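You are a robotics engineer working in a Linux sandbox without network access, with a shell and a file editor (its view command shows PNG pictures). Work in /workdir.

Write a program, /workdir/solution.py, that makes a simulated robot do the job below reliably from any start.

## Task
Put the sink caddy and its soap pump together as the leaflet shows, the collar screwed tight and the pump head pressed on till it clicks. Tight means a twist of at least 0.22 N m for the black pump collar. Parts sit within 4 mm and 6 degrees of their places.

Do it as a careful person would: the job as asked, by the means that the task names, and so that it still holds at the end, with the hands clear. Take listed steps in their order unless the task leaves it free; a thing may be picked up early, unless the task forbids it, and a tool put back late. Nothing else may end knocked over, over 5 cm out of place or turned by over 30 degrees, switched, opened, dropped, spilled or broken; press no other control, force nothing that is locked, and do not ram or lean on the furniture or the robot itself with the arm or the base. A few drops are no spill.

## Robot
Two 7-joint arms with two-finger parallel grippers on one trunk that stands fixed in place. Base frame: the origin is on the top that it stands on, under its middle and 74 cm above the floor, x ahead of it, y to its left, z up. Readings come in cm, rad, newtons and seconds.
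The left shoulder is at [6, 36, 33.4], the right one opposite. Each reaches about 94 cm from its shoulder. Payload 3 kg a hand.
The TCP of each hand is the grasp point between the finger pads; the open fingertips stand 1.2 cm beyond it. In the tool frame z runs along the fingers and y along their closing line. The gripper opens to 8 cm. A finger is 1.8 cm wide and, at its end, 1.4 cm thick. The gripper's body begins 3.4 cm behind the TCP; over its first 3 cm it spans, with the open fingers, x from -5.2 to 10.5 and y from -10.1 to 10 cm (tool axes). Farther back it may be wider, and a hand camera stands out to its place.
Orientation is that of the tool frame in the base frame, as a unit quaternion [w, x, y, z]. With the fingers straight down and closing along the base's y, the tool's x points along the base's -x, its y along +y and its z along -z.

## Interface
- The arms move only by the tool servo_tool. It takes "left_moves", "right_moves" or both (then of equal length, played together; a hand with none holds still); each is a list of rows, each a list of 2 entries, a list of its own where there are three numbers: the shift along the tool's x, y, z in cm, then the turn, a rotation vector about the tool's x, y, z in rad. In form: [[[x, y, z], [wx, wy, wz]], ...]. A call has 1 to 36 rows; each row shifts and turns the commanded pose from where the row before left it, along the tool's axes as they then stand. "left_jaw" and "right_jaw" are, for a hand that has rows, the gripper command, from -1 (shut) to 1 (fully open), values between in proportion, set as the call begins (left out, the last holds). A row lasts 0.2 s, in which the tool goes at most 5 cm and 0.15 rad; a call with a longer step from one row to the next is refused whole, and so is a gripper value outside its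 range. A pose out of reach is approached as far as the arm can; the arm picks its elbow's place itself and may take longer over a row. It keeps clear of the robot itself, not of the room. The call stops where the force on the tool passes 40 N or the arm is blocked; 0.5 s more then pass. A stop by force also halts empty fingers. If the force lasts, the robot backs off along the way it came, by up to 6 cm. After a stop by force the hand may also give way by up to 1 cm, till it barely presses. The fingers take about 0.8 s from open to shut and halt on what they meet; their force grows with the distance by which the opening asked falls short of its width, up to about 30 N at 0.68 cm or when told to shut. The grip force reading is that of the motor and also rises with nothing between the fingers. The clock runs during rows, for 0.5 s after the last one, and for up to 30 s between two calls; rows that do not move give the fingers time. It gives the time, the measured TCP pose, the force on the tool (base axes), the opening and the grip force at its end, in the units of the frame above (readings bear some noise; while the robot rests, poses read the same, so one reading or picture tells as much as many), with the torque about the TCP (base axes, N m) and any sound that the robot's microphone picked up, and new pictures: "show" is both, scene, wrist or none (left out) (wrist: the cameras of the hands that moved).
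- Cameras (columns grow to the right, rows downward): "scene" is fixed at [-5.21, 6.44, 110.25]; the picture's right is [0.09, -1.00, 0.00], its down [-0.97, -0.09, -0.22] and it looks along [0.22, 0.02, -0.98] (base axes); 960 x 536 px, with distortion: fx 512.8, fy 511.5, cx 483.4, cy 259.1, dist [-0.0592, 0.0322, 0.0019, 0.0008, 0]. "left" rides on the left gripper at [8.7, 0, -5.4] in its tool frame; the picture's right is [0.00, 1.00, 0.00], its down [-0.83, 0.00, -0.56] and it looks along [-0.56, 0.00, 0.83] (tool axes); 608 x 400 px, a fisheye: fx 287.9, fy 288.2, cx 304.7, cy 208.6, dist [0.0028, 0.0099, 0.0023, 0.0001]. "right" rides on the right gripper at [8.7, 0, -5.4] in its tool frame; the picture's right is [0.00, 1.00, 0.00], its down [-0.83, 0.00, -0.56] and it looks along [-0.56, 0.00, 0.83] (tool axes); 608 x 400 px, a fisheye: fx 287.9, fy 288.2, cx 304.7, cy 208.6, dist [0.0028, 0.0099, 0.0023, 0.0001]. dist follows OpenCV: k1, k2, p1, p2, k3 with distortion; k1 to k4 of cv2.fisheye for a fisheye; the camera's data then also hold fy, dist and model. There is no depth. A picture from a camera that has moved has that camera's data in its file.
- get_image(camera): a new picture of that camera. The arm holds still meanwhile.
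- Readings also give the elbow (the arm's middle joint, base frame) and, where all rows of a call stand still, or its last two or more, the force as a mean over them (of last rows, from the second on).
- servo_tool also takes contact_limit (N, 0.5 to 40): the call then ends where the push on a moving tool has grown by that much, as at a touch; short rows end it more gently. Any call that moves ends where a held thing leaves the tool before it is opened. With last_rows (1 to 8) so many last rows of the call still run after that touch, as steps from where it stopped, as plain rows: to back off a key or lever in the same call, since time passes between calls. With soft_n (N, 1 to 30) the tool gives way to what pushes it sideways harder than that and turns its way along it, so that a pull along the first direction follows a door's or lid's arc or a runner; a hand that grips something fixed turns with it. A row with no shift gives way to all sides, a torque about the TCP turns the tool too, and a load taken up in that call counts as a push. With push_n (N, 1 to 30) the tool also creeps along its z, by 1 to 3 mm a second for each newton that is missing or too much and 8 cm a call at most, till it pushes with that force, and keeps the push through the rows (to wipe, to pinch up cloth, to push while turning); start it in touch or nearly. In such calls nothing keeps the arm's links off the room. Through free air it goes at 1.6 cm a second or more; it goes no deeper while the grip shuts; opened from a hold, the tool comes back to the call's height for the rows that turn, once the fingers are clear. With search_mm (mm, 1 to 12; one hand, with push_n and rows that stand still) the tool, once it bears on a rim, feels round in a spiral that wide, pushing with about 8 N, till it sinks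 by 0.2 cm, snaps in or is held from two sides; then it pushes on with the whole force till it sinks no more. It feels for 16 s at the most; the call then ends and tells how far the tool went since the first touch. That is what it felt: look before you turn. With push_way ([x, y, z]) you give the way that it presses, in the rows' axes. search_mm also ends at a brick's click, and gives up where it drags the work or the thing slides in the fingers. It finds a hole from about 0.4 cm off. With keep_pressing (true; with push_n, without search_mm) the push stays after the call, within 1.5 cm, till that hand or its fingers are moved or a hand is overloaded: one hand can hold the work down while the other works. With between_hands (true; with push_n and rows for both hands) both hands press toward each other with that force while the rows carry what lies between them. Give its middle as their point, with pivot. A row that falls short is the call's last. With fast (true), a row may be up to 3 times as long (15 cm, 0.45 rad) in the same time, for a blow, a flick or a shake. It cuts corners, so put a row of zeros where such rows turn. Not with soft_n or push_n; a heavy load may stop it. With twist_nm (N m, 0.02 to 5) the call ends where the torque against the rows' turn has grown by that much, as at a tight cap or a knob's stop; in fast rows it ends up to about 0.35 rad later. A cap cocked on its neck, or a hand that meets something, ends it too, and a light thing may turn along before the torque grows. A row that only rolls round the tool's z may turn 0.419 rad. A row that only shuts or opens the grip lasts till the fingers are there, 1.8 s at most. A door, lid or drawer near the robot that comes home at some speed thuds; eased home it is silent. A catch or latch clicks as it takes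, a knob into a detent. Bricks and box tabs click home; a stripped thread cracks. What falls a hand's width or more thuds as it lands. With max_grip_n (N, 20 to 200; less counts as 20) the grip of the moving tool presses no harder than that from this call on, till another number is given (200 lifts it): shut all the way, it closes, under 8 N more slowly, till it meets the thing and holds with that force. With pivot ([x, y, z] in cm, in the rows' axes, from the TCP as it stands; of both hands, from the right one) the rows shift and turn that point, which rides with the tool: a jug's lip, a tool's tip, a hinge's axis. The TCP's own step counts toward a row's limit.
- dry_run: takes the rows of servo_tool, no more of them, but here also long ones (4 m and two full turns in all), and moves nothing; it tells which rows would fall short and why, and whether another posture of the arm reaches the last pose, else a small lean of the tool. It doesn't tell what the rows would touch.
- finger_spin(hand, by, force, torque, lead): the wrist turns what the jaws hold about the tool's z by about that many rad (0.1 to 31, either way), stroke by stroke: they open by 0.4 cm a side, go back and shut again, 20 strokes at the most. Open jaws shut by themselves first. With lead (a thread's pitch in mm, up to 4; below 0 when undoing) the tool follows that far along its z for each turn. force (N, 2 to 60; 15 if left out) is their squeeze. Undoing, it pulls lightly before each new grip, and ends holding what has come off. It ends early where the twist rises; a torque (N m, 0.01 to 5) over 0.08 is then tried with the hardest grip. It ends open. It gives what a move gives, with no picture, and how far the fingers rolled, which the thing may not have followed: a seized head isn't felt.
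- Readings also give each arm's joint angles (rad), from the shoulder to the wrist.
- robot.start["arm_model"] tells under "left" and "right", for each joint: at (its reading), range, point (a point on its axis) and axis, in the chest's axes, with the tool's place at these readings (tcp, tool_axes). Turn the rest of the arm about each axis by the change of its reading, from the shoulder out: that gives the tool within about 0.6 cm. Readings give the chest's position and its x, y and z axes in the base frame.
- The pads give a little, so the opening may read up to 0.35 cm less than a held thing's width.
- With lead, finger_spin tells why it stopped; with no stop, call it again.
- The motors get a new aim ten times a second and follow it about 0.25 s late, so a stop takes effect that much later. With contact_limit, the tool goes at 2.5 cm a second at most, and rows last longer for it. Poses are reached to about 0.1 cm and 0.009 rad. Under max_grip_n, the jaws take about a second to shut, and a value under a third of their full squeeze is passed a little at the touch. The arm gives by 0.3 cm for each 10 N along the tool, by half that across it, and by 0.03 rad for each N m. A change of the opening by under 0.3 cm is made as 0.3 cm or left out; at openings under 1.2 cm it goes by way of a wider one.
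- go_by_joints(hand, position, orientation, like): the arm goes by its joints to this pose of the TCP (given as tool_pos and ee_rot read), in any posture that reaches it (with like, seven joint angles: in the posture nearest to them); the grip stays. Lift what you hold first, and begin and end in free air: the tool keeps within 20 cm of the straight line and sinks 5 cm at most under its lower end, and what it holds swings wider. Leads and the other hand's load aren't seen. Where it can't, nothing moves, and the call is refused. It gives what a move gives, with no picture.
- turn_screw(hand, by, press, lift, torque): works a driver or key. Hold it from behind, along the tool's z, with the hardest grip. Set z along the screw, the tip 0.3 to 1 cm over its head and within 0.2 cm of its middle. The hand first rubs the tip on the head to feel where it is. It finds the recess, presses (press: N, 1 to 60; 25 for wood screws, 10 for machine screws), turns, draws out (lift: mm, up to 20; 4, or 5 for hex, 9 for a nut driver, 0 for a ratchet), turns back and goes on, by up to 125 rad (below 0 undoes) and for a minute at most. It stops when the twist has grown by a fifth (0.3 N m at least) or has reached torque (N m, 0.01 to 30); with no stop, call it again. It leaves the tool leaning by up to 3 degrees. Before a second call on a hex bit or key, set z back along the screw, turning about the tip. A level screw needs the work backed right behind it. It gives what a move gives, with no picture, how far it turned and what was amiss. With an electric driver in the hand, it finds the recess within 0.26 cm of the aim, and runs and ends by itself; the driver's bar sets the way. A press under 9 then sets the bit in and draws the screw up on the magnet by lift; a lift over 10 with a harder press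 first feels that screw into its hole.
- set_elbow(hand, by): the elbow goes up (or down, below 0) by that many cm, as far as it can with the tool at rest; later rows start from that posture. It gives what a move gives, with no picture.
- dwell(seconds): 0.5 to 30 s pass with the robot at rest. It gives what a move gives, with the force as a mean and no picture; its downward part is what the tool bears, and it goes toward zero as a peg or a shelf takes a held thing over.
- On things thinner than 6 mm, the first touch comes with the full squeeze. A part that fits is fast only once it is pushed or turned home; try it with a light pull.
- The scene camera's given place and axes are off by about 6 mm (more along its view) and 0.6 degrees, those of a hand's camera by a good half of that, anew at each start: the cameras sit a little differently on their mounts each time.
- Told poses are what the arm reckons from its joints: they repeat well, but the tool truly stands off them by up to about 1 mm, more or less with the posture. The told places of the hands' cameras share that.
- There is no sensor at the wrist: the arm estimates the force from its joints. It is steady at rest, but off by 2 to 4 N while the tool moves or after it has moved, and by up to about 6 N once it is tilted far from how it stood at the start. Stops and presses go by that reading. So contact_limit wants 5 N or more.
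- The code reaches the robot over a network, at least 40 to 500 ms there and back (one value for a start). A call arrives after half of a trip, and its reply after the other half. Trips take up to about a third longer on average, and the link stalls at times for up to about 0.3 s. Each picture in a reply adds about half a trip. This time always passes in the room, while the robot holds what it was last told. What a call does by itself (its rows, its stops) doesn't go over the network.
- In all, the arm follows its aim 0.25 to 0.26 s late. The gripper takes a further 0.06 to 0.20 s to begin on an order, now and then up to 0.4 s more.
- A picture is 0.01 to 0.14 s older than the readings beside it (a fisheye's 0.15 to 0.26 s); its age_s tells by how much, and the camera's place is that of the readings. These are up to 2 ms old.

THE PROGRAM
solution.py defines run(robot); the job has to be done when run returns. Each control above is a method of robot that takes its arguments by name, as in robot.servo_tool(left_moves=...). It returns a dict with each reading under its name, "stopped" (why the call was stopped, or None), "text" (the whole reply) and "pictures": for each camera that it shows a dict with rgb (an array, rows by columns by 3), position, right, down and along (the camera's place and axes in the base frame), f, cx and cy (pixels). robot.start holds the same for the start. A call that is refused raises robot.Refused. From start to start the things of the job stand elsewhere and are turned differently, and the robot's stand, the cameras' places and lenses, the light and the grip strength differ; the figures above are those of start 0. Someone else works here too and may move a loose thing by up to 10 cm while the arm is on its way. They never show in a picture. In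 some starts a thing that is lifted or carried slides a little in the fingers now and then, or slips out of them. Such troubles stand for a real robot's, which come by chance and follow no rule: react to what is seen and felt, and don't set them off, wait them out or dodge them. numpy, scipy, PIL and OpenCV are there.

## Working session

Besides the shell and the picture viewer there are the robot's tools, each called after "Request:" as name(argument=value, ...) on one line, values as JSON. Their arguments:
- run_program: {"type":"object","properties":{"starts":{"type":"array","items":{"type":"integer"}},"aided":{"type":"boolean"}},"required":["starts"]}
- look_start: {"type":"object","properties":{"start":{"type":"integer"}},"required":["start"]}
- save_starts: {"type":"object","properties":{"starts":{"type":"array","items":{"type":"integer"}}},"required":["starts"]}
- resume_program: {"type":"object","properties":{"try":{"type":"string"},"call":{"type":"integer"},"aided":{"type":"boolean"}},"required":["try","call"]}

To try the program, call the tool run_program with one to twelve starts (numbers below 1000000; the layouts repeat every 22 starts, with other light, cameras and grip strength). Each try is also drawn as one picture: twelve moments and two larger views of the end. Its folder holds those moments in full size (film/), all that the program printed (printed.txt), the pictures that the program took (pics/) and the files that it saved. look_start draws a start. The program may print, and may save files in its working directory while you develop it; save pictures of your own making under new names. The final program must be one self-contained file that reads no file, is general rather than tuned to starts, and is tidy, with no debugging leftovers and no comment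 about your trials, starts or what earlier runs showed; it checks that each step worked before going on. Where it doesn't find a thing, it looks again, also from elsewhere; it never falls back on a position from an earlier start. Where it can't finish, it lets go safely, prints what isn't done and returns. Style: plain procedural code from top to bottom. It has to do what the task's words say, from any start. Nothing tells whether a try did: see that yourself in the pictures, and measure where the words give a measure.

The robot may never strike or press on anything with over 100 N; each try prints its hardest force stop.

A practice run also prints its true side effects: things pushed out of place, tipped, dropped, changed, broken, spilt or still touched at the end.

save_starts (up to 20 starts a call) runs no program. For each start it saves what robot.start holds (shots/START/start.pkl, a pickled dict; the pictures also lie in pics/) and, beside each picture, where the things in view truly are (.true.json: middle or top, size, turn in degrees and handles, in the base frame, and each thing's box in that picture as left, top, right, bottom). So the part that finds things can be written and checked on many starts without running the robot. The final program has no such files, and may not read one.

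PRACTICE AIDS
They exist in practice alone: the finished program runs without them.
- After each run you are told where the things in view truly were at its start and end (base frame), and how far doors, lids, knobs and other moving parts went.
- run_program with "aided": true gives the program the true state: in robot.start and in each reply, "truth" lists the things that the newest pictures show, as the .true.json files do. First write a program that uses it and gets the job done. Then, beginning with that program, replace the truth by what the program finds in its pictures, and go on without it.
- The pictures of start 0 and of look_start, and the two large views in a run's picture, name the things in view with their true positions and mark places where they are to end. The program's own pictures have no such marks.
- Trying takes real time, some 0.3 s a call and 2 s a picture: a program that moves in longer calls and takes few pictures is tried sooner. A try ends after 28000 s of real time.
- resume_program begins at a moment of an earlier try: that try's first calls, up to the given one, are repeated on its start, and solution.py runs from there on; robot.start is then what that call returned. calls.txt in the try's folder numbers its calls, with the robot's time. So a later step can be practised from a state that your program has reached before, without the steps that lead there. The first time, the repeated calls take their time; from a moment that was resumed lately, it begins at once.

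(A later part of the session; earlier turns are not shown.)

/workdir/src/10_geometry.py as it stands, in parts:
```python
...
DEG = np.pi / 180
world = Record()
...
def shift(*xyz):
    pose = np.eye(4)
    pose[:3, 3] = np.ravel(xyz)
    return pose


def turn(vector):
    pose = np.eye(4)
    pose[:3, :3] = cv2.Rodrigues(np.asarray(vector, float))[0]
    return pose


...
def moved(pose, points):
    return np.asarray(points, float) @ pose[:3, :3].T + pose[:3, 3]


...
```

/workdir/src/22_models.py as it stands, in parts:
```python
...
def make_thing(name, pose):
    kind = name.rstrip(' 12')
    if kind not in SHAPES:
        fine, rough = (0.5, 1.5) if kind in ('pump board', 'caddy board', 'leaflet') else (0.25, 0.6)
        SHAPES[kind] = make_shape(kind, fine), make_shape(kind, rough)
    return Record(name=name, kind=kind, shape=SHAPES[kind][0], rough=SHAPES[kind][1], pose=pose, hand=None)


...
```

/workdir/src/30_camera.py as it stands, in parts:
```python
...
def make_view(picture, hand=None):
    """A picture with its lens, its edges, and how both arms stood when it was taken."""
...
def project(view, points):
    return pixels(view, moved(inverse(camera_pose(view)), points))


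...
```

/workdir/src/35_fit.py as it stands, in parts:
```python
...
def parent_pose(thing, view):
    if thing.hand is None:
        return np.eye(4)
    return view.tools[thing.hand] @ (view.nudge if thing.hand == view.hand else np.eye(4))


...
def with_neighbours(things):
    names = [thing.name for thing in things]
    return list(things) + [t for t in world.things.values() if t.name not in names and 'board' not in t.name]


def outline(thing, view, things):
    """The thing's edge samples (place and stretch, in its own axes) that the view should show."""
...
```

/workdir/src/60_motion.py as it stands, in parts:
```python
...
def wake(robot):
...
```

```bash
cd /workdir && cat src/35_fit.py dev/lib.py dev/build.py dev/sheet.py
```

```text
# ---------------------------------------------------------------- fitting shapes to the edges in pictures

def parent_pose(thing, view):
    if thing.hand is None:
        return np.eye(4)
    return view.tools[thing.hand] @ (view.nudge if thing.hand == view.hand else np.eye(4))


def behind_triangles(points, eye, triangles):
    rays = (points - eye).astype(np.float32)
    a, b, c = np.swapaxes(triangles - eye, 0, 1).astype(np.float32)
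    volume = np.sum(a * np.cross(b, c), axis=1)
    one, two, three = (rays @ (np.cross(p, q) * np.sign(volume)[:, None]).T for p, q in ((a, b), (b, c), (c, a)))
    return ((one > 0) & (two > 0) & (three > 0) & (one + two + three > np.abs(volume))).any(axis=1)


def behind_robot(points, eye, view):
    """Which points an arm or a hand hides from the eye."""
    hidden = np.zeros(len(points), bool)
    rays = points - eye
    for hand in HANDS:
        arm = world.arms[hand]
        balls, radii = ball_places(hand, view.joints[hand])[0, arm.link < 7] - eye, arm.radius[arm.link < 7]
        along = np.clip(rays @ balls.T / np.sum(rays * rays, axis=1)[:, None], 0, 1)
        hidden |= (np.linalg.norm(rays[:, None] * along[..., None] - balls, axis=2) < radii - 0.5).any(axis=1)
        middles, halves = hand_boxes(view.gaps[hand])
        start = moved(inverse(view.tools[hand]), eye)
        outside = (np.abs(start - middles) > halves + 0.5).any(axis=1)
        way = (rays @ view.tools[hand][:3, :3])[:, None] + 1e-9
        ends = [((middles + side * halves)[outside] - start) / way for side in (-1, 1)]
        enter, leave = np.minimum(*ends).max(axis=2), np.maximum(*ends).min(axis=2)
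        hidden |= ((enter < leave) & (enter < 0.99) & (leave > 0)).any(axis=1)
    return hidden


def in_sight(points, view, things):
    """Which points are in the picture and not hidden by the robot or by these things."""
    eye = camera_pose(view)[:3, 3]
    seen = in_picture(view, project(view, points)) & ~behind_robot(points, eye, view)
    for thing in things:
        pose = parent_pose(thing, view) @ thing.pose
        middle = moved(pose, thing.shape.middle) - eye
        reach = np.linalg.norm(middle)
        near = seen.copy()
        if reach > thing.shape.radius:
            near &= unit(points - eye) @ middle > np.sqrt(reach ** 2 - thing.shape.radius ** 2)
        if near.any():
            seen[near] = ~behind_triangles(points[near], eye, moved(pose, thing.rough.triangles))
    return seen


def with_neighbours(things):
    names = [thing.name for thing in things]
    return list(things) + [t for t in world.things.values() if t.name not in names and 'board' not in t.name]


def outline(thing, view, things):
    """The thing's edge samples (place and stretch, in its own axes) that the view should show."""
    pose = parent_pose(thing, view) @ thing.pose
    place, span, one, two = np.swapaxes(thing.shape.edges, 0, 1)
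    toward = unit(moved(inverse(pose), camera_pose(view)[:3, 3]) - place)
    first, second = np.sum(one * toward, axis=1) > 0, np.sum(two * toward, axis=1) > 0
    keep = np.flatnonzero((first != second) | (thing.shape.sharp & first & second))
    lifted = place[keep] + 0.12 * toward[keep] + 0.05 * unit(one + two)[keep]
    keep = keep[in_sight(moved(pose, lifted), view, things)] if len(keep) else keep
    return place[keep], span[keep]


def edge_strength(view, spots, normals):
    """How strongly the picture changes along the normals (and not across them), in grains."""
    uu, uv, vv = np.moveaxis(sample(view.slopes, spots), -1, 0)
    u, v = normals[..., 0], normals[..., 1]
    along = np.maximum(u * u * uu + 2 * u * v * uv + v * v * vv, 0)
    return np.sqrt(along) / view.grain, np.sqrt(np.maximum(uu + vv - along, 0)) / view.grain


def find_edges(thing, view, samples, reach):
    """For each edge sample, the nearest clear edge of the picture within reach pixels."""
    pose = parent_pose(thing, view) @ thing.pose
    points = moved(pose, samples[0])
    spots = project(view, points)
    stretch = project(view, moved(pose, samples[0] + samples[1] * 0.1)) - spots
    normals = unit(stretch) @ [[0, 1], [-1, 0]]
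    offsets = np.arange(-np.ceil(reach) - 1, np.ceil(reach) + 1.1)
    strength, across = edge_strength(view, spots[:, None] + normals[:, None] * offsets[:, None], normals[:, None])
    low, here, high = strength[:, :-2], strength[:, 1:-1], strength[:, 2:]
    place = offsets[1:-1] + np.clip((low - high) / (2 * np.minimum(low + high - 2 * here, -1e-6)), -0.5, 0.5)
    clear = np.maximum(here - 1.5 * across[:, 1:-1] - 1, 0) * ((here > low) & (here >= high))
    clear = clear / (clear + 2.5)
    best = (clear * np.exp(-0.5 * (place / (0.7 * reach)) ** 2)).argmax(axis=1)
    rows = np.arange(len(best))
    return Record(points=points, spots=spots, normals=normals, offset=place[rows, best], clear=clear[rows, best],
                  length=np.minimum(np.linalg.norm(stretch, axis=1) * 10, 8))


def loosen(holder, key, pivot, spread):
    """Let the pose holder.key change in a fit: about the pivot, by about spread (3 shifts, 3 turns) in its parent's axes."""
    start = vars(holder)[key] if isinstance(holder, Record) else holder[key]
    return Record(owner=holder, slot=vars(holder) if isinstance(holder, Record) else holder, key=key, start=start,
                  pivot=moved(inverse(start), pivot), weight=1 / np.asarray(spread, float) ** 2)


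def loosen_thing(thing, spread):
    return loosen(thing, 'pose', np.zeros(3) if thing.hand else moved(thing.pose, thing.shape.middle), spread)


def adjust(things, views, loose, reaches=(6, 4, 2.5, 1.5)):
    """Move what is loose (things, views' nudges, cameras' mounts) till the things' outlines lie on the pictures' edges."""
    size = 6 * len(loose)
    blockers = with_neighbours(things)
    for reach in reaches:
        sights = [(thing, view, outline(thing, view, blockers)) for thing in things for view in views]
        for _ in range(3):
            matrix = np.diag(np.concatenate([part.weight for part in loose]))
            pivots = [moved(part.slot[part.key], part.pivot) for part in loose]
            pull = -matrix @ np.concatenate([[*(pivot - moved(part.start, part.pivot)), *turn_of(part.slot[part.key] @ inverse(part.start))]
                                             for part, pivot in zip(loose, pivots)])
            rates, offsets, weights = [np.zeros((0, size))], [[]], [[]]
            for thing, view, samples in sights:
                if len(samples[0]) == 0:
                    continue
                found = find_edges(thing, view, samples, reach)
                slope = np.stack([np.sum((project(view, found.points + 0.01 * axis) - found.spots) * found.normals, axis=1)
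                                  for axis in np.eye(3)], axis=1) / 0.01
                rate = np.zeros((len(slope), size))
                for k, (part, pivot) in enumerate(zip(loose, pivots)):
                    if part.owner is thing:
                        parent, sign = parent_pose(thing, view), 1
                    elif (part.owner is view and thing.hand != view.hand) or (part.owner is world.mounts and part.key == view.hand):
                        parent, sign = view.tools[view.hand], -1
                    else:
                        continue
                    lever = np.cross(found.points - moved(parent, pivot), slope)
                    rate[:, 6 * k:6 * k + 6] = sign * np.hstack([slope @ parent[:3, :3], lever @ parent[:3, :3]])
                rates.append(rate)
                offsets.append(found.offset)
                weights.append(found.clear * found.length / 4)
            rates, offsets, weights = np.vstack(rates), np.concatenate(offsets), np.concatenate(weights)
            step = np.zeros(size)
            for _ in range(4):
                trust = weights / (1 + ((offsets - rates @ step) / (0.4 * reach)) ** 2) ** 2 / (0.5 + 0.25 * reach) ** 2
                step = np.linalg.solve(matrix + (rates.T * trust) @ rates, pull + (rates.T * trust) @ offsets)
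            for part, pivot, change in zip(loose, pivots, step.reshape(-1, 6)):
                part.slot[part.key] = shift(change[:3]) @ turn_about(pivot, change[3:]) @ part.slot[part.key]


def edge_support(thing, views, things=()):
    """The share of the thing's outline that the pictures bear out, and that outline's length in pixels."""
    blockers = with_neighbours([thing, *things])
    good = length = 0.0
    for view in views:
        samples = outline(thing, view, blockers)
        if len(samples[0]):
            found = find_edges(thing, view, samples, 2)
            good += np.sum(found.length * np.minimum(found.clear * 2, 1) * np.exp(-0.5 * (found.offset / 1.1) ** 2))
            length += found.length.sum()
    return good / (length + 5), length


import glob as _g
for _f in sorted(_g.glob('/workdir/src/[0-9]*.py')): exec(compile(open(_f).read(),_f,'exec'),globals())
import pickle,json,time,sys,os,glob
np.set_printoptions(precision=2,suppress=True,linewidth=200)
def load_start(s): return pickle.load(open(f'/workdir/shots/{s}/start.pkl','rb'))
import glob,sys
def text(extra=None,upto=None):
    fs=sorted(glob.glob('/workdir/src/[0-9]*.py'))
    s=''.join(open(f).read() for f in fs)
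    for e in (extra or []): s+='\n\n'+open(e).read()
    return s
if __name__=='__main__':
    open('/workdir/solution.py','w').write(text(sys.argv[1:]).rstrip('\n')+'\n')
import sys,pickle,numpy as np,cv2
# sheet.py dir cols scale ids...   (id or id:x0,y0,w,h after 180 rotation)
d=sys.argv[1];cols=int(sys.argv[2]);sc=float(sys.argv[3]);ims=[]
for a in sys.argv[4:]:
    i,*c=a.split(':')
    im=pickle.load(open(f'{d}/v{int(i):03d}.pkl','rb'))['pic']['rgb'][::-1,::-1]
    if c:
        x,y,w,h=map(int,c[0].split(','));im=im[y:y+h,x:x+w]
    im=im.astype(np.float32);im=np.clip(im/np.percentile(im,99.5),0,1)**0.8*255
    im=cv2.resize(im.astype(np.uint8),None,fx=sc,fy=sc,interpolation=cv2.INTER_CUBIC)
    cv2.putText(im,i,(4,16),0,0.6,(255,255,0),2);ims.append(im)
H=max(i.shape[0] for i in ims);W=max(i.shape[1] for i in ims)
out=np.zeros((H*((len(ims)+cols-1)//cols),W*cols,3),np.uint8)
for k,i in enumerate(ims): out[k//cols*H:k//cols*H+i.shape[0],k%cols*W:k%cols*W+i.shape[1]]=i
cv2.imwrite('/tmp/a.png',out[...,::-1])
```

```bash
cd /workdir && cat src/50_arm.py src/60_motion.py
```

```text
# ---------------------------------------------------------------- the arms' reach and room

def make_arm(hand, reply):
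    """The arm's joints, and a row of balls (link, middle, radius) that covers its links."""
    model = reply['arm_model'][hand]
    chest = shift(reply['chest position'])
    chest[:3, :3] = np.transpose(reply['chest axes'])
    point, axis = moved(chest, model['point']), unit(np.array(model['axis']) @ chest[:3, :3].T)
    tool = shift(model['tcp'])
    tool[:3, :3] = Rotation.from_matrix(np.transpose(model['tool_axes'])).as_matrix()
    tool = chest @ tool
    shoulder, elbow, wrist = point[0], point[3], point[4]
    upper = unit(point[2] - shoulder)
    fore = axis[4] * np.sign(axis[4] @ (wrist - elbow))
    balls = [(0, shoulder - Z * down, radius) for down, radius in ((28, 9.0), (20, 7.2), (12, 6.8))]
    balls += [(0, shoulder - Z * 28 - X * 7, 10.0)]
    balls += [(1, shoulder + axis[1] * side, 6.6) for side in (-6.5, 0, 6.5)]
    balls += [(2, shoulder + upper * out, 6.6) for out in (10, 17, 24)]
    balls += [(3, elbow + axis[3] * side, 6.2) for side in (-5.5, 0, 5.5)]
    balls += [(4, wrist - fore * back, 6.2) for back in (32, 25)]
    balls += [(5, wrist - fore * back + axis[5] * side, radius)
              for back, radius in ((17, 4.6), (9, 4.6), (0, 5.2)) for side in (-6.5, 0, 6.5)]
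    balls += [(6, moved(tool, -Z * back), radius) for back, radius in ((13, 4.6), (17, 4.6), (21, 5.0), (26, 4.8))]
    balls += [(7, moved(tool, [0, side, -back]), 4.0) for side in (-7, -2.5, 2.5, 7) for back in (6.5, 11)]
    balls += [(7, moved(tool, middle), 2.6) for middle in ([8.7, 0, -5.4], [0, 4, -1], [0, -4, -1], [0, 0, -1])]
    link, middle, radius = (np.array(column) for column in zip(*balls))
    low, high = np.transpose(model['range'])
    return Record(at=np.array(model['at']), point=point, axis=axis, tool=tool, low=low, high=high,
                  link=link, middle=middle, radius=radius, rest=np.array([0, -0.2, 0, 2.2, 0, 1.1, 0]))


def link_poses(hand, joints):
    """For rows of joint angles, how each of the eight links has moved."""
    arm = world.arms[hand]
    angle = (np.atleast_2d(joints) - arm.at)[..., None, None]
    cross = np.cross(np.eye(3)[None], arm.axis[:, None])
    steps = np.tile(np.eye(4), (len(angle), 8, 1, 1))
    steps[:, 1:, :3, :3] = np.eye(3) + np.sin(angle) * cross + (1 - np.cos(angle)) * (cross @ cross)
    steps[:, 1:, :3, 3] = arm.point - (steps[:, 1:, :3, :3] @ arm.point[..., None])[..., 0]
    for link in range(2, 8):
        steps[:, link] = steps[:, link - 1] @ steps[:, link]
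    return steps


def tool_poses(hand, joints):
    return link_poses(hand, joints)[:, 7] @ world.arms[hand].tool


def ball_places(hand, joints):
    arm = world.arms[hand]
    links = link_poses(hand, joints)[:, arm.link]
    return (links[..., :3, :3] @ arm.middle[..., None])[..., 0] + links[..., :3, 3]


def solve_joints(hand, goals, seeds, rounds=60, ease=0.0):
    """Joint angles for each goal from its seed, and whether they reach it; ease pulls off the joints' limits."""
    arm = world.arms[hand]
    joints = np.array(np.broadcast_to(seeds, (len(goals), 7)), float)
    for done in range(rounds + 1):
        links = link_poses(hand, joints)
        tool = links[:, 7] @ arm.tool
        miss = np.hstack([(goals[:, :3, 3] - tool[:, :3, 3]) / 30, turn_of(goals @ np.swapaxes(tool * (np.arange(4) < 3), 1, 2))])
        if done == rounds:
            return joints, np.linalg.norm(miss, axis=1) < 0.004
        axis = (links[:, :7, :3, :3] @ arm.axis[..., None])[..., 0]
        point = (links[:, :7, :3, :3] @ arm.point[..., None])[..., 0] + links[:, :7, :3, 3]
        rates = np.swapaxes(np.concatenate([np.cross(axis, tool[:, None, :3, 3] - point) / 30, axis], axis=2), 1, 2)
        pull = np.exp((arm.low - joints) / 0.15) - np.exp((joints - arm.high) / 0.15)
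        pull = pull * ease * (done < rounds - 12)
        rest = miss - (rates @ pull[..., None])[..., 0]
        square = rates @ np.swapaxes(rates, 1, 2) + np.eye(6) * 0.002
        step = pull + (np.swapaxes(rates, 1, 2) @ np.linalg.solve(square, rest[..., None]))[..., 0]
        step *= np.minimum(1, 0.4 / (np.abs(step).max(axis=1, keepdims=True) + 1e-9))
        joints = np.clip(joints + step, arm.low + 0.02, arm.high - 0.02)


def hand_boxes(gap):
    """Middles and half sizes of boxes, in the tool's axes, that cover the hand with a little to spare."""
    boxes = [((-2.6, -10.5, -10), (2.6, 10.5, -3.15)), ((-3.4, -6, -10), (3.4, 6, -5.5)),
             ((-4.7, -9.3, -15), (4.7, 9.3, -9.8)), ((-1.5, -10.5, -13), (1.5, 10.5, -9.8)),
             ((-5.5, -2.2, -8.5), (-2, 2.2, -3.8)), ((6.5, -2.0, -7.8), (10.8, 2.0, -3.3)), ((2, -1, -10.3), (7.5, 1, -5.7))]
    for side in (-1, 1):
        boxes += [((-0.95, side * gap / 2, -0.8), (0.95, side * (gap / 2 + 1.45), 1.2)),
                  ((-1.1, side * (gap / 2 + 0.3), -2.0), (1.1, side * (gap / 2 + 2.2), -0.8)),
                  ((-1.2, side * (gap / 2 + 0.6), -3.4), (1.2, side * (gap / 2 + 2.7), -2.0))]
    boxes = np.array(boxes, float)
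    return boxes.mean(axis=1), np.abs(boxes[:, 1] - boxes[:, 0]) / 2


def box_corners(middles, halves):
    signs = np.array([[x, y, z] for x in (-1, 1) for y in (-1, 1) for z in (-1, 1)])
    return (middles[:, None] + halves[:, None] * signs).reshape(-1, 3)


def obstacles(skip=()):
    """Points on everything that stands in the room, but the things in skip."""
    clouds = [moved(t.pose, t.shape.cloud) for t in world.things.values() if t.hand is None and t.name not in skip]
    return cKDTree(np.concatenate(clouds + [[[0, 0, -50]]]))


def wall_room(points):
    return np.minimum(world.walls[0] - points[..., 0], world.walls[1] - points[..., 1])


def hand_room(tools, gap, tree, load=None):
    """The free room, up to 4 cm, round the hand and the points it carries, for each tool pose."""
    middles, halves = hand_boxes(gap)
    corners = box_corners(middles, halves)
    room = np.empty(len(tools))
    for i, tool in enumerate(tools):
        outline = moved(tool, corners if load is None else np.vstack([corners, load]))
        room[i] = min(4, outline[:, 2].min(), wall_room(outline).min() - 1)
        near = (tree.data[tree.query_ball_point(moved(tool, -5 * Z), 16)] - tool[:3, 3]) @ tool[:3, :3]
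        near = near[(np.abs(near[:, 0] - 2.5) < 12) & (np.abs(near[:, 1]) < 14.5) & (near[:, 2] < 5.2)]
        if len(near) and room[i] > -1:
            out = np.abs(near[:, None] - middles) - halves
            room[i] = min(room[i], np.where(out.max(axis=2) > 0, np.linalg.norm(np.maximum(out, 0), axis=2), out.max(axis=2)).min())
        if load is not None:
            room[i] = min(room[i], tree.query(outline[len(corners):], distance_upper_bound=4)[0].min() - 0.2)
    return room


def arm_room(hand, joints, tree, others=None):
    """The free room round the arm's links, for each row of joint angles; others are the other arm's angles."""
    arm, other = world.arms[hand], world.arms[OTHER[hand]]
    balls = ball_places(hand, joints)
    links, swinging = (arm.link > 1) & (arm.link < 7), arm.link > 1
    room = np.minimum(wall_room(balls) - 1.5, balls[..., 2] - 0.5)
    room = np.minimum(room, np.minimum(tree.query(balls, distance_upper_bound=14)[0], 14) - 0.5)
    room = (room - arm.radius)[:, links].min(axis=1)
    mast = np.hypot(balls[..., 0] + 1, balls[..., 1]) - np.where(balls[..., 2] < 25, 7.5, 4.5) - arm.radius
    theirs = ball_places(OTHER[hand], joints_now(OTHER[hand]) if others is None else others)[0]
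    apart = np.linalg.norm(balls[:, swinging, None] - theirs, axis=3) - arm.radius[swinging, None] - other.radius - 1.5
    outer, inner = arm.link >= 5, arm.link <= 1
    folded = np.linalg.norm(balls[:, outer, None] - balls[:, None, inner], axis=3) - arm.radius[outer, None] - arm.radius[inner]
    return np.min([room, mast[:, swinging].min(axis=1), apart.min(axis=(1, 2)), folded.min(axis=(1, 2))], axis=0)


def posture_cost(hand, joints):
    """Low for postures that are far from the joints' limits and free to move every way."""
    arm = world.arms[hand]
    margin = np.minimum(joints - arm.low, arm.high - joints)
    links = link_poses(hand, joints)
    axis = (links[:, :7, :3, :3] @ arm.axis[..., None])[..., 0]
    point = (links[:, :7, :3, :3] @ arm.point[..., None])[..., 0] + links[:, :7, :3, 3]
    rates = np.concatenate([np.cross(axis, (links[:, 7] @ arm.tool)[:, None, :3, 3] - point) / 30, axis], axis=2)
    freedom = np.linalg.svd(rates, compute_uv=False)[:, -1]
    return (3 * np.exp(-margin / 0.12).sum(axis=1) + 3 * np.exp(-freedom / 0.08)
            + 0.06 * (joints[:, [2, 4]] ** 2).sum(axis=1))


def postures(hand, chains, tree, others=None):
    """For each chain of nearby tool poses, the best joint angles along it and their cost (inf: out of reach)."""
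    arm, now = world.arms[hand], joints_now(hand)
    chains = np.asarray(chains)
    seeds = np.array([now, [0, 0, 0, 2.3, 0, 0.8, 0]] + [np.array(seed) * [side, 1, side, 1, side, 1, 1] for side in (-1, 1) for seed in (
        [-0.2, 0.35, 0, 2.85, 2.55, -0.05, 0], [-0.4, 0.3, 0, 2.8, 1.5, 0, 0], [-0.8, 0.3, 1, 2.3, 0, 0.7, 0],
        [-0.9, 0.8, 1.2, 2.0, -1.2, 0.9, 0])])
    goals = np.repeat(chains, len(seeds), axis=0)
    joints = np.tile(seeds, (len(chains), 1))
    fresh = np.arange(len(joints)) % len(seeds) > 0
    bearing = np.arctan2(*(goals[:, 0, 1::-1, 3] - arm.point[0, 1::-1]).T) * arm.axis[0, 2]
    joints[fresh, 0] += bearing[fresh]
    roll = turn_of(inverse(tool_poses(hand, joints)) @ goals[:, 0])[:, 2] * np.sign(arm.axis[6] @ arm.tool[:3, 2])
    centre = (arm.low[6] + arm.high[6]) / 2
    joints[fresh, 6] = (centre + (joints[:, 6] + roll - centre + np.pi) % (2 * np.pi) - np.pi)[fresh]
    cost, route = np.zeros(len(joints)), []
    for k in range(chains.shape[1]):
        good = np.isfinite(cost)
        joints = joints.copy()
        if good.any():
            joints[good], reached = solve_joints(hand, goals[good, k], joints[good], 14 if k else 50, 0 if k else 0.25)
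            room = arm_room(hand, joints[good], tree, others)
            here = posture_cost(hand, joints[good]) + 1.5 * np.exp(-room / 2)
            if k:
                here += 3 * np.maximum(np.abs(joints - route[-1])[good].max(axis=1) - 0.5, 0)
            cost[good] = np.where(reached & (room > 0), np.maximum(cost[good], here), np.inf)
        route.append(joints)
    cost += 0.04 * np.abs(route[0] - now).sum(axis=1)
    best = cost.reshape(len(chains), -1).argmin(axis=1) + np.arange(len(chains)) * len(seeds)
    return np.stack(route, axis=1)[best], cost[best]


# ---------------------------------------------------------------- moving

def joints_now(hand):
    return np.array(world.reply[hand + '_joint angles'])


def tool_now(hand):
    pose = shift(world.reply[hand + '_tool_pos'])
    pose[:3, :3] = Rotation.from_quat(np.roll(world.reply[hand + '_ee_rot'], -1)).as_matrix()
    return pose


def gap_now(hand):
    return world.reply[hand + '_finger_gap']


def force_now(hand):
    return np.array(world.reply[hand + '_contact_force'])


def load_of(hand):
    """Points, in the tool's axes, on what the hand holds."""
    for thing in world.things.values():
        if thing.hand == hand:
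            return moved(thing.pose, thing.rough.cloud[::3])
    return None


def row_between(a, b):
    step = inverse(a) @ b
    return [step[:3, 3].tolist(), turn_of(step).tolist()]


def servo(hand, goals, step=3.0, still=0, **options):
    """Straight moves of the tool through the goals; returns why it stopped short, or None."""
    poses = [world.aims[hand]]
    for goal in goals:
        start = poses[-1]
        count = pieces(max(np.linalg.norm(goal[:3, 3] - start[:3, 3]) / step,
                           np.linalg.norm(turn_of(inverse(start) @ goal)) / 0.12), 1)
        poses += [blend(start, goal, (k + 1) / count) for k in range(count)]
    poses += poses[-1:] * still
    if 'jaw' in options:
        options[hand + '_jaw'] = options.pop('jaw')
    for first in range(0, len(poses) - 1, 36):
        part = poses[first:first + 37]
        rows = [row_between(a, b) for a, b in zip(part, part[1:])]
        world.reply = world.robot.servo_tool(**{hand + '_moves': rows}, **options)
        guided = 'push_n' in options or 'soft_n' in options
        world.aims[hand] = tool_now(hand) if world.reply['stopped'] or guided else part[-1]
        if world.reply['stopped']:
            return world.reply['stopped']
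    return None


def joint_line(a, b):
    return np.linspace(a, b, pieces(np.abs(b - a).max(), 0.05) + 1)


def route_room(hand, a, b, tree):
    """The least room along the joints' straight way from a to b, beyond what is asked for there."""
    line = joint_line(a, b)
    room = arm_room(hand, line, tree)
    if room.min() < min(0, room[0] - 0.3):
        return -1.0
    tools = tool_poses(hand, line)
    room = hand_room(tools, gap_now(hand), tree, load_of(hand))
    gone = np.linalg.norm(tools[:, :3, 3] - tools[0, :3, 3], axis=1) + 10 * np.abs(line - a).max(axis=1)
    left = np.linalg.norm(tools[:, :3, 3] - tools[-1, :3, 3], axis=1) + 10 * np.abs(line - b).max(axis=1)
    asked = np.minimum(2.5, np.minimum(room[0] - 0.25 + 0.1 * gone, room[-1] - 0.25 + 0.1 * left))
    return (room - asked).min()


def find_route(hand, goal, tree):
    """Postures that lead from where the arm is to the goal through free air."""
    start = joints_now(hand)
    if route_room(hand, start, goal, tree) >= 0:
        return [goal]
    arm, nodes = world.arms[hand], [start, goal]
    for joints in (start, (start + goal) / 2, goal):
        tool = tool_poses(hand, joints)[0]
        outward = unit((tool[:3, 3] - arm.point[0]) * [1, 1, 0])
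        lifted = [shift(Z * up + outward * out) @ tool for up, out in ((5, 0), (12, 0), (22, 0), (12, 10), (12, -10))]
        found, reached = solve_joints(hand, np.array(lifted), joints, 25)
        nodes += list(found[reached])
    for spread in (0.25, 0.5, 0.8):
        for _ in range(3):
            part = world.random.random((12, 1))
            extra = start * part + goal * (1 - part) + world.random.normal(0, spread, (12, 7))
            extra = np.clip(extra - [0, 0.3, 0, 0.3, 0, 0, 0], arm.low + 0.1, arm.high - 0.1)
            free = (arm_room(hand, extra, tree) > 1) & (hand_room(tool_poses(hand, extra), gap_now(hand), tree, load_of(hand)) > 3)
            nodes += list(extra[free])
    nodes = np.array(nodes)
    length = np.linalg.norm(nodes[:, None] - nodes, axis=2) + 0.4
    length[0, 1] = np.inf
    checked = set()
    for _ in range(250):
        before = dijkstra(length, indices=0, return_predecessors=True)[1]
        if before[1] < 0:
            break
        way = [1]
        while way[0] != 0:
            way.insert(0, before[way[0]])
        for i, j in zip(way, way[1:]):
            if (i, j) not in checked and route_room(hand, nodes[i], nodes[j], tree) < 0:
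                length[i, j] = np.inf
                break
            checked.add((i, j))
        else:
            return list(nodes[way[1:]])
    raise Trouble(f'no free way for the {hand} arm')


def go_leg(hand, joints, goal=None):
    """One straight move of the joints, in halves where the tool would swing wide."""
    start = joints_now(hand)
    places = tool_poses(hand, joint_line(start, joints))[:, :3, 3]
    straight = np.linspace(places[0], places[-1], len(places))
    if np.linalg.norm(places - straight, axis=1).max() > 14 or places[:, 2].min() < straight[:, 2].min() - 3.5:
        go_leg(hand, (start + joints) / 2)
        return go_leg(hand, joints, goal)
    goal = tool_poses(hand, joints)[0] if goal is None else goal
    try:
        world.reply = world.robot.go_by_joints(
            hand=hand, position=goal[:3, 3].tolist(), like=joints.tolist(),
            orientation=np.roll(Rotation.from_matrix(goal[:3, :3]).as_quat(), 1).tolist())
    except world.robot.Refused as refusal:
        raise Trouble(f'the {hand} arm refused a move ({refusal})')
    world.aims[hand] = tool_now(hand) if world.reply['stopped'] else goal
    if world.reply['stopped']:
        raise Trouble(f"the {hand} arm was stopped ({world.reply['stopped']})")


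def travel(hand, goal, joints=None):
    """Take the tool through free air to the goal."""
    tree = obstacles()
    if joints is None:
        route, cost = postures(hand, [[goal]], tree)
        if not np.isfinite(cost[0]):
            raise Trouble(f'the {hand} arm cannot reach a pose')
        joints = route[0, 0]
    legs = find_route(hand, joints, tree)
    for leg in legs[:-1]:
        go_leg(hand, leg)
    go_leg(hand, joints, goal)


def set_jaws(hand, gap, **options):
    servo(hand, [], still=1, jaw=float(np.clip(gap / 4 - 1, -1, 1)), **options)


def take_view(hand):
    picture = world.robot.get_image(camera=hand)['pictures'][hand]
    return make_view(picture, hand)


def wake(robot):
    world.robot, world.reply, world.things, world.random = robot, robot.start, {}, np.random.default_rng(1)
    world.arms = {hand: make_arm(hand, robot.start) for hand in HANDS}
    world.aims = {hand: tool_now(hand) for hand in HANDS}
    world.lenses = {hand: inverse(tool_now(hand)) @ told_camera(robot.start['pictures'][hand]) for hand in HANDS}
    world.mounts = {hand: np.eye(4) for hand in HANDS}
```

```bash
cd /workdir && cat dev/collect.py && python -c "
import pickle,json
v=pickle.load(open('runs/007_start7/v000.pkl','rb'))
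print(v.keys()); print({k:(type(x)) for k,x in v['pic'].items()})
for t in v['truth']: print(t)
"; ls runs/007_start7 | head -20; cat shots/7/pics/000_scene.true.json | head -60
```

```text
import pickle, time
NAMES={'square soap bottle':'bottle','white pump barrel':'barrel','steel valve ball':'ball','pump spring':'spring','pump plunger':'plunger','square rail post':'post','steel cloth rail':'rail','slatted drip grid':'grid','scouring stone':'stone','orange brush cup':'cup','wooden palm brush':'brush','black pump collar':'collar','steel pump head':'head','caddy leaflet':'leaflet','blue pump board':'pump board','blue caddy board':'caddy board','green caddy base':'base'}
def truth_things(truth):
    out={}
    for t in truth:
        n=NAMES[t['name']]
        if n=='post': n='post 2' if 'post 1' in out else 'post 1'
        th=make_thing(n,np.eye(4))
        R=turn(Z*(t['yaw']+90)*DEG)
        if t['tilt']>60 and n!='ball': R=turn(Z*t['yaw']*DEG)@turn(X*np.pi/2)
        th.pose=shift(t['centre'])@R@shift(-th.shape.middle)
        out[n]=th
    return out
def save_view(hand,tag):
    r=world.robot.get_image(camera=hand)
    pickle.dump(dict(pic=r['pictures'][hand],r={k:v for k,v in world.reply.items() if k!='pictures'},truth=r.get('truth'),hand=hand,tag=tag),open('v%03d.pkl'%world.n,'wb'));print('snap',world.n,tag);world.n+=1
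def aim(hand,target,opts,tag):
    tree=obstacles()
    G=[]
    for d,yaw,pitch in opts:
        R=fingers_down(yaw*DEG,pitch*DEG);c=R@world.lenses[hand]
        G.append(shift(np.array(target)-c[:3,2]*d-c[:3,3])@R)
    G=np.array(G);room=hand_room(G,8,tree)
    r,c=postures(hand,G[:,None],tree)
    c=c+np.arange(len(c))*0.7+np.where(room>1,0,np.inf)
    if not np.isfinite(c.min()): print('no view',tag);return
    k=c.argmin()
    try:
        t=time.time();travel(hand,G[k],r[k,0])
    except Trouble as e: print('TROUBLE',tag,e);return
    print(tag,opts[k],'dq',np.abs(joints_now(hand)-r[k,0]).max().round(3),'err',(tool_now(hand)-G[k])[:3,3].round(2),r[k,0].round(1),round(time.time()-t,1),world.reply['t'])
    save_view(hand,tag)
def run(robot):
    print(time.time())
    wake(robot);world.n=0
    world.things=T=truth_things(robot.start['truth'])
    pickle.dump({k:v for k,v in robot.start.items()},open('start.pkl','wb'))
    b=moved(T['barrel'].pose,[0,0,0])+[-11.3,-21.8,-0.8]
    T['base']=make_thing('base',shift(b));world.walls=(b[0]+41,b[1]+59)
    if 'caddy board' not in T: T['caddy board']=make_thing('caddy board',shift(b+[2.8,-29,0]))
    def park(h):
        s=1 if h=='left' else -1
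        travel(h,shift(42,s*38,42)@fingers_down(0))
    park('right');park('left')
    for h,names in (('left',['bottle','barrel','ball','spring','plunger','collar','head']),('right',['post 1','rail','cup','grid','brush','stone'])):
        for yaw,p,d in ((0,-30,22),(90,0,22),(-90,0,22),(0,10,20),(180,-10,22),(45,-20,17)):
            aim(h,b+[0,0,2],[(d,yaw,p),(d+4,yaw,p)],'base')
        for n in names:
            if n not in T: continue
            c=moved(T[n].pose,T[n].shape.middle); d0=12+T[n].shape.radius*0.8
            if n=='barrel': c=c+[0,0,3];d0=14
            for ys,ps in (((0,30,-30),(15,5,-5)),((90,120,60),(15,5,-5)),((-90,-120,-60),(15,0,-15)),((180,150,-150),(-10,0,10))):
                aim(h,c,[(d0+e,y,p) for e in (0,3,7) for y in ys for p in ps],n)
        park(h)
    print(time.time())
dict_keys(['pic', 'r', 'truth', 'hand', 'tag'])
{'position': <class 'numpy.ndarray'>, 'right': <class 'numpy.ndarray'>, 'down': <class 'numpy.ndarray'>, 'along': <class 'numpy.ndarray'>, 'f': <class 'float'>, 'cx': <class 'float'>, 'cy': <class 'float'>, 'fy': <class 'float'>, 'dist': <class 'numpy.ndarray'>, 'model': <class 'str'>, 'age_s': <class 'float'>, 'rgb': <class 'numpy.ndarray'>}
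{'name': 'square soap bottle', 'centre': [40.9, 34.1, 6.6], 'size': [5.6, 5.6, 11.6], 'yaw': 17.0, 'tilt': 0, 'foot_top_z': [0.8, 12.4]}
{'name': 'white pump barrel', 'centre': [45.3, 22.6, 6.7], 'size': [2.9, 2.9, 11.8], 'yaw': -90.0, 'tilt': 0, 'foot_top_z': [0.8, 12.6]}
{'name': 'steel valve ball', 'centre': [50.2, 23.0, 1.5], 'size': [1.4, 1.4, 1.4], 'yaw': 168.0, 'tilt': 0, 'foot_top_z': [0.8, 2.2]}
{'name': 'pump spring', 'centre': [40.1, 17.3, 1.1], 'size': [1.5, 1.5, 2.2], 'yaw': 179.0, 'tilt': 0, 'foot_top_z': [0.0, 2.2]}
{'name': 'pump plunger', 'centre': [34.3, 39.9, 3.0], 'size': [1.5, 1.5, 4.4], 'yaw': 79.0, 'tilt': 0, 'foot_top_z': [0.8, 5.2]}
{'name': 'square rail post', 'centre': [47.8, -21.9, 7.5], 'size': [1.4, 1.4, 13.0], 'yaw': -2.0, 'tilt': 0, 'foot_top_z': [1.0, 14.0]}
{'name': 'square rail post', 'centre': [47.6, -28.3, 7.5], 'size': [1.4, 1.4, 13.0], 'yaw': -2.0, 'tilt': 0, 'foot_top_z': [1.0, 14.0]}
{'name': 'steel cloth rail', 'centre': [36.3, -35.9, 2.7], 'size': [1.8, 1.8, 20.1], 'yaw': -92.0, 'tilt': 90, 'foot_top_z': [1.6, 3.7]}
{'name': 'slatted drip grid', 'centre': [28.7, -23.1, 1.5], 'size': [8.0, 5.6, 1.4], 'yaw': -178.0, 'tilt': 0, 'foot_top_z': [0.8, 2.2]}
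{'name': 'scouring stone', 'centre': [17.0, -21.0, 1.3], 'size': [6.2, 3.8, 2.6], 'yaw': -63.0, 'tilt': 0, 'foot_top_z': [0.0, 2.6]}
{'name': 'orange brush cup', 'centre': [38.0, -21.5, 2.9], 'size': [5.6, 5.6, 4.2], 'yaw': 152.0, 'tilt': 0, 'foot_top_z': [0.8, 5.0]}
{'name': 'wooden palm brush', 'centre': [39.1, -29.1, 4.5], 'size': [4.6, 4.6, 7.3], 'yaw': -92.0, 'tilt': 0, 'foot_top_z': [0.8, 8.1]}
{'name': 'black pump collar', 'centre': [20.1, 28.2, 1.4], 'size': [3.7, 3.7, 2.8], 'yaw': 113.0, 'tilt': 0, 'foot_top_z': [0.0, 2.8]}
{'name': 'steel pump head', 'centre': [25.9, 43.5, 1.2], 'size': [2.6, 6.3, 2.4], 'yaw': -2.0, 'tilt': 0, 'foot_top_z': [0.0, 2.4]}
{'name': 'green caddy base', 'centre': [34.0, 0.8, 1.2], 'size': [28.0, 11.4, 2.4], 'yaw': -90.0, 'tilt': 0, 'foot_top_z': [0.0, 2.4]}
{'name': 'caddy leaflet', 'centre': [63.5, 0.8, 13.3], 'size': [42.0, 19.3, 26.5], 'yaw': -90.0, 'tilt': 0, 'foot_top_z': [0.0, 26.5]}
calls.txt
film
film.png
pics
printed.txt
solution.py
start.pkl
v000.pkl
v001.pkl
v002.pkl
v003.pkl
v004.pkl
v005.pkl
v006.pkl
v007.pkl
v008.pkl
v009.pkl
v010.pkl
v011.pkl
v012.pkl
{"time_s": 0.0, "things": [{"name": "square soap bottle", "centre": [40.9, 34.1, 6.6], "size": [5.6, 5.6, 11.6], "yaw": 17.0, "tilt": 0, "foot_top_z": [0.8, 12.4], "box": [283, 221, 335, 273]}, {"name": "white pump barrel", "centre": [45.3, 22.6, 6.7], "size": [2.9, 2.9, 11.8], "yaw": -90.0, "tilt": 0, "foot_top_z": [0.8, 12.6], "box": [352, 194, 372, 218]}, {"name": "steel valve ball", "centre": [50.2, 23.0, 1.5], "size": [1.4, 1.4, 1.4], "yaw": 168.0, "tilt": 0, "foot_top_z": [0.8, 2.2]}, {"name": "pump spring", "centre": [40.1, 17.3, 1.1], "size": [1.5, 1.5, 2.2], "yaw": 179.0, "tilt": 0, "foot_top_z": [0.0, 2.2], "box": [398, 236, 407, 246]}, {"name": "pump plunger",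 "centre": [34.3, 39.9, 3.0], "size": [1.5, 1.5, 4.4], "yaw": 79.0, "tilt": 0, "foot_top_z": [0.8, 5.2], "box": [283, 287, 296, 298]}, {"name": "square rail post", "centre": [47.8, -21.9, 7.5], "size": [1.4, 1.4, 13.0], "yaw": -2.0, "tilt": 0, "foot_top_z": [1.0, 14.0], "box": [585, 131, 605, 167]}, {"name": "square rail post", "centre": [47.6, -28.3, 7.5], "size": [1.4, 1.4, 13.0], "yaw": -2.0, "tilt": 0, "foot_top_z": [1.0, 14.0], "box": [616, 125, 639, 161]}, {"name": "steel cloth rail", "centre": [36.3, -35.9, 2.7], "size": [1.8, 1.8, 20.1], "yaw": -92.0, "tilt": 90, "foot_top_z": [1.6, 3.7], "box": [657, 154, 693, 250]}, {"name": "slatted drip grid", "centre": [28.7, -23.1, 1.5], "size": [8.0, 5.6, 1.4], "yaw": -178.0, "tilt": 0, "foot_top_z": [0.8, 2.2], "box": [601, 230, 642, 276]}, {"name": "scouring stone", "centre": [17.0, -21.0, 1.3], "size": [6.2, 3.8, 2.6], "yaw": -63.0, "tilt": 0, "foot_top_z": [0.0, 2.6], "box": [608, 296, 647, 332]}, {"name": "orange brush cup", "centre": [38.0, -21.5, 2.9], "size": [5.6, 5.6, 4.2], "yaw": 152.0, "tilt": 0, "foot_top_z": [0.8, 5.0], "box": [585, 190, 618, 224]}, {"name": "wooden palm brush", "centre": [39.1, -29.1, 4.5], "size": [4.6, 4.6, 7.3], "yaw": -92.0, "tilt": 0, "foot_top_z": [0.8, 8.1], "box": [623, 177, 652, 209]}, {"name": "black pump collar", "centre": [20.1, 28.2, 1.4], "size": [3.7, 3.7, 2.8], "yaw": 113.0, "tilt": 0, "foot_top_z": [0.0, 2.8], "box": [352, 343, 375, 366]}, {"name": "steel pump head", "centre": [25.9, 43.5, 1.2], "size": [2.6, 6.3, 2.4], "yaw": -2.0, "tilt": 0, "foot_top_z": [0.0, 2.4], "box": [259, 335, 294, 350]}, {"name": "caddy leaflet", "centre": [63.5, 0.8, 13.3], "size": [42.0, 19.3, 26.5], "yaw": -90.0, "tilt": 0, "foot_top_z": [0.0, 26.5], "box": [325, 11, 572, 183]}, {"name": "blue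 pump board", "centre": [36.8, 29.8, 2.5], "size": [23.0, 27.6, 5.0], "yaw": -90.0, "tilt": 0, "foot_top_z": [0.0, 5.0], "box": [277, 195, 415, 355]}]}
```

View /workdir/start0/pics/000_scene.png

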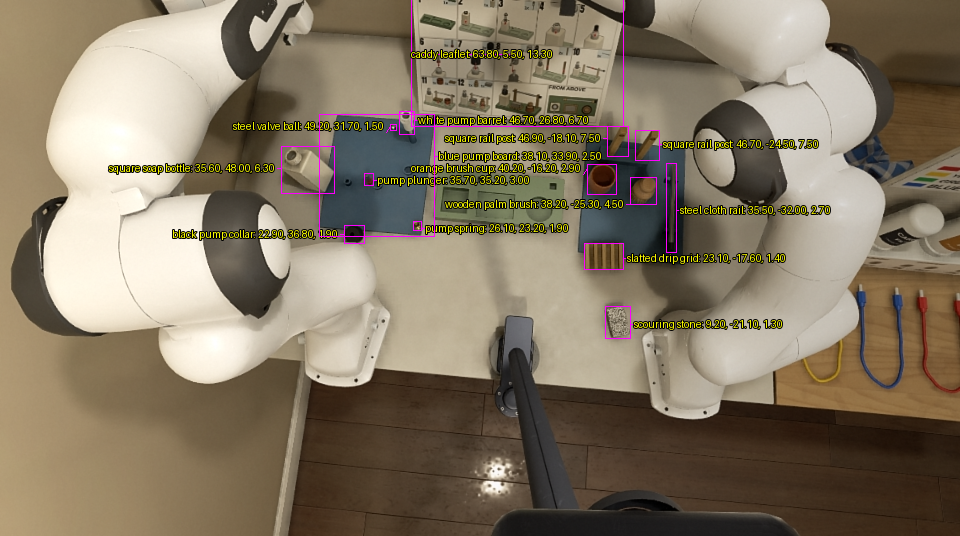

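```bash
cd /workdir && cat > dev/data.py <<'E'
exec(open('/workdir/dev/lib.py').read())
NAMES={'square soap bottle':'bottle','white pump barrel':'barrel','steel valve ball':'ball','pump spring':'spring','pump plunger':'plunger','square rail post':'post','steel cloth rail':'rail','slatted drip grid':'grid','scouring stone':'stone','orange brush cup':'cup','wooden palm brush':'brush','black pump collar':'collar','steel pump head':'head','caddy leaflet':'leaflet','blue pump board':'pump board','blue caddy board':'caddy board','green caddy base':'base'}
def truth_things(truth):
    out={}
    for t in truth:
        n=NAMES[t['name']]
        if n=='post': n='post 2' if 'post 1' in out else 'post 1'
        th=make_thing(n,np.eye(4))
        R=turn(Z*(t['yaw']+90)*DEG)
        if t['tilt']>60 and n!='ball': R=turn(Z*t['yaw']*DEG)@turn(X*np.pi/2)
        th.pose=shift(t['centre'])@R@shift(-th.shape.middle);th.truth=t
        out[n]=th
    return out
def load_run(d):
    st=pickle.load(open(d+'/start.pkl','rb'))
    wake(Record(start=st));V=[]
    for f in sorted(glob.glob(d+'/v*.pkl')):
        v=pickle.load(open(f,'rb'));world.reply=v['r']
        w=make_view(v['pic'],v['hand']);w.tag=v.get('tag');w.truth=v['truth'];w.i=len(V);V.append(w)
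    return st,V
def overlay(view,things,scale=2,crop=None,gain=True,blockers=None,pad=20):
    im=view.image.copy()
    if crop=='auto':
        p=np.vstack([project(view,moved(parent_pose(t,view)@t.pose,t.shape.cloud)) for t in things])
        lo=np.clip(p.min(0)-pad,0,[im.shape[1]-20,im.shape[0]-20]).astype(int);hi=np.clip(p.max(0)+pad,20,[im.shape[1],im.shape[0]]).astype(int)
        crop=(lo[0],lo[1],hi[0]-lo[0],hi[1]-lo[1])
    x,y,w,h=crop or (0,0,im.shape[1],im.shape[0])
    if scale>20: scale=scale/max(w,h)
    im=im[y:y+h,x:x+w]
    if gain: im=np.clip(im/np.percentile(im,99.5),0,1)**0.8*255
    im=cv2.resize(im.astype(np.uint8),None,fx=scale,fy=scale,interpolation=cv2.INTER_CUBIC)
    for t in things:
        s=outline(t,view,with_neighbours(things) if blockers is None else blockers)
        if len(s[0])==0: continue
        p=(project(view,moved(parent_pose(t,view)@t.pose,s[0]))-[x,y]+0.5)*scale-0.5
        for u,v in p: cv2.circle(im,(int(u*4),int(v*4)),4,(255,0,255),-1,cv2.LINE_AA,2)
    return im[::-1,::-1] if view.hand else im
def sheet(ims,cols,path='/tmp/a.png',labels=None):
    H=max(i.shape[0] for i in ims);W=max(i.shape[1] for i in ims)
    out=np.zeros((H*((len(ims)+cols-1)//cols),W*cols,3),np.uint8)
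    for k,i in enumerate(ims):
        out[k//cols*H:k//cols*H+i.shape[0],k%cols*W:k%cols*W+i.shape[1]]=i
        if labels is not None: cv2.putText(out,str(labels[k]),(k%cols*W+4,k//cols*H+16),0,0.55,(255,255,0),2)
    cv2.imwrite(path,out[...,::-1])
E
cat > /tmp/t1.py <<'E'
exec(open('/workdir/dev/data.py').read())
st,V=load_run('runs/007_start7')
print([(v.i,v.hand[0],v.tag) for v in V])
world.things=T=truth_things(st['truth'])
B=[v for v in V if v.tag=='base']
sheet([overlay(v,[T['base']],1.2) for v in B[:4]],2)
E
python /tmp/t1.py
```

```text
[(0, 'l', 'base'), (1, 'l', 'base'), (2, 'l', 'base'), (3, 'l', 'base'), (4, 'l', 'base'), (5, 'l', 'base'), (6, 'l', 'bottle'), (7, 'l', 'bottle'), (8, 'l', 'bottle'), (9, 'l', 'bottle'), (10, 'l', 'barrel'), (11, 'l', 'barrel'), (12, 'l', 'barrel'), (13, 'l', 'barrel'), (14, 'l', 'ball'), (15, 'l', 'ball'), (16, 'l', 'ball'), (17, 'l', 'ball'), (18, 'l', 'spring'), (19, 'l', 'spring'), (20, 'l', 'spring'), (21, 'l', 'plunger'), (22, 'l', 'plunger'), (23, 'l', 'plunger'), (24, 'l', 'collar'), (25, 'l', 'collar'), (26, 'l', 'head'), (27, 'l', 'head'), (28, 'l', 'head'), (29, 'r', 'base'), (30, 'r', 'base'), (31, 'r', 'base'), (32, 'r', 'base'), (33, 'r', 'base'), (34, 'r', 'base'), (35, 'r', 'post 1'), (36, 'r', 'post 1'), (37, 'r', 'post 1'), (38, 'r', 'post 1'), (39, 'r', 'rail'), (40, 'r', 'rail'), (41, 'r', 'rail'), (42, 'r', 'rail'), (43, 'r', 'cup'), (44, 'r', 'cup'), (45, 'r', 'cup'), (46, 'r', 'cup'), (47, 'r', 'grid'), (48, 'r', 'grid'), (49, 'r', 'grid'), (50, 'r', 'grid'), (51, 'r', 'brush'), (52, 'r', 'brush'), (53, 'r', 'brush'), (54, 'r', 'brush'), (55, 'r', 'stone'), (56, 'r', 'stone'), (57, 'r', 'stone'), (58, 'r', 'stone')]Traceback (most recent call last):
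  File "/tmp/t1.py", line 6, in <module>
    sheet([overlay(v,[T['base']],1.2) for v in B[:4]],2)
                      ~^^^^^^^^
KeyError: 'base'
```

View /tmp/a.png

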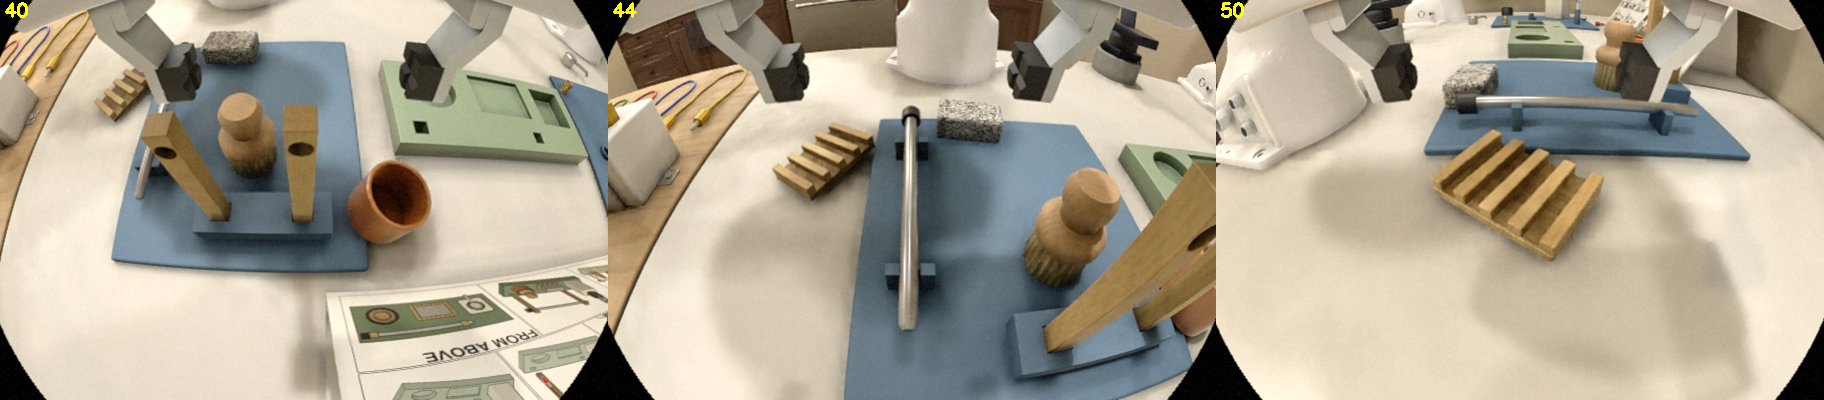

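```bash
cd /workdir && cat >> dev/data.py <<'E'
def all_truth(st,V):
    T=truth_things(st['truth'])
    for v in V:
        for n,t in truth_things(v.truth or []).items():
            if n not in T: T[n]=t
    return T
E
cat > /tmp/t1.py <<'E'
exec(open('/workdir/dev/data.py').read())
st,V=load_run('runs/007_start7')
world.things=T=all_truth(st,V)
B=[v for v in V if v.tag=='base']
sheet([overlay(v,[T['base']],700,'auto') for v in B[:4]],2)
E
python /tmp/t1.py
```

```text
Traceback (most recent call last):
  File "/tmp/t1.py", line 3, in <module>
    world.things=T=all_truth(st,V)
                   ~~~~~~~~~^^^^^^
  File "<string>", line 48, in all_truth
  File "<string>", line 6, in truth_things
KeyError: 'yellow tube'
```

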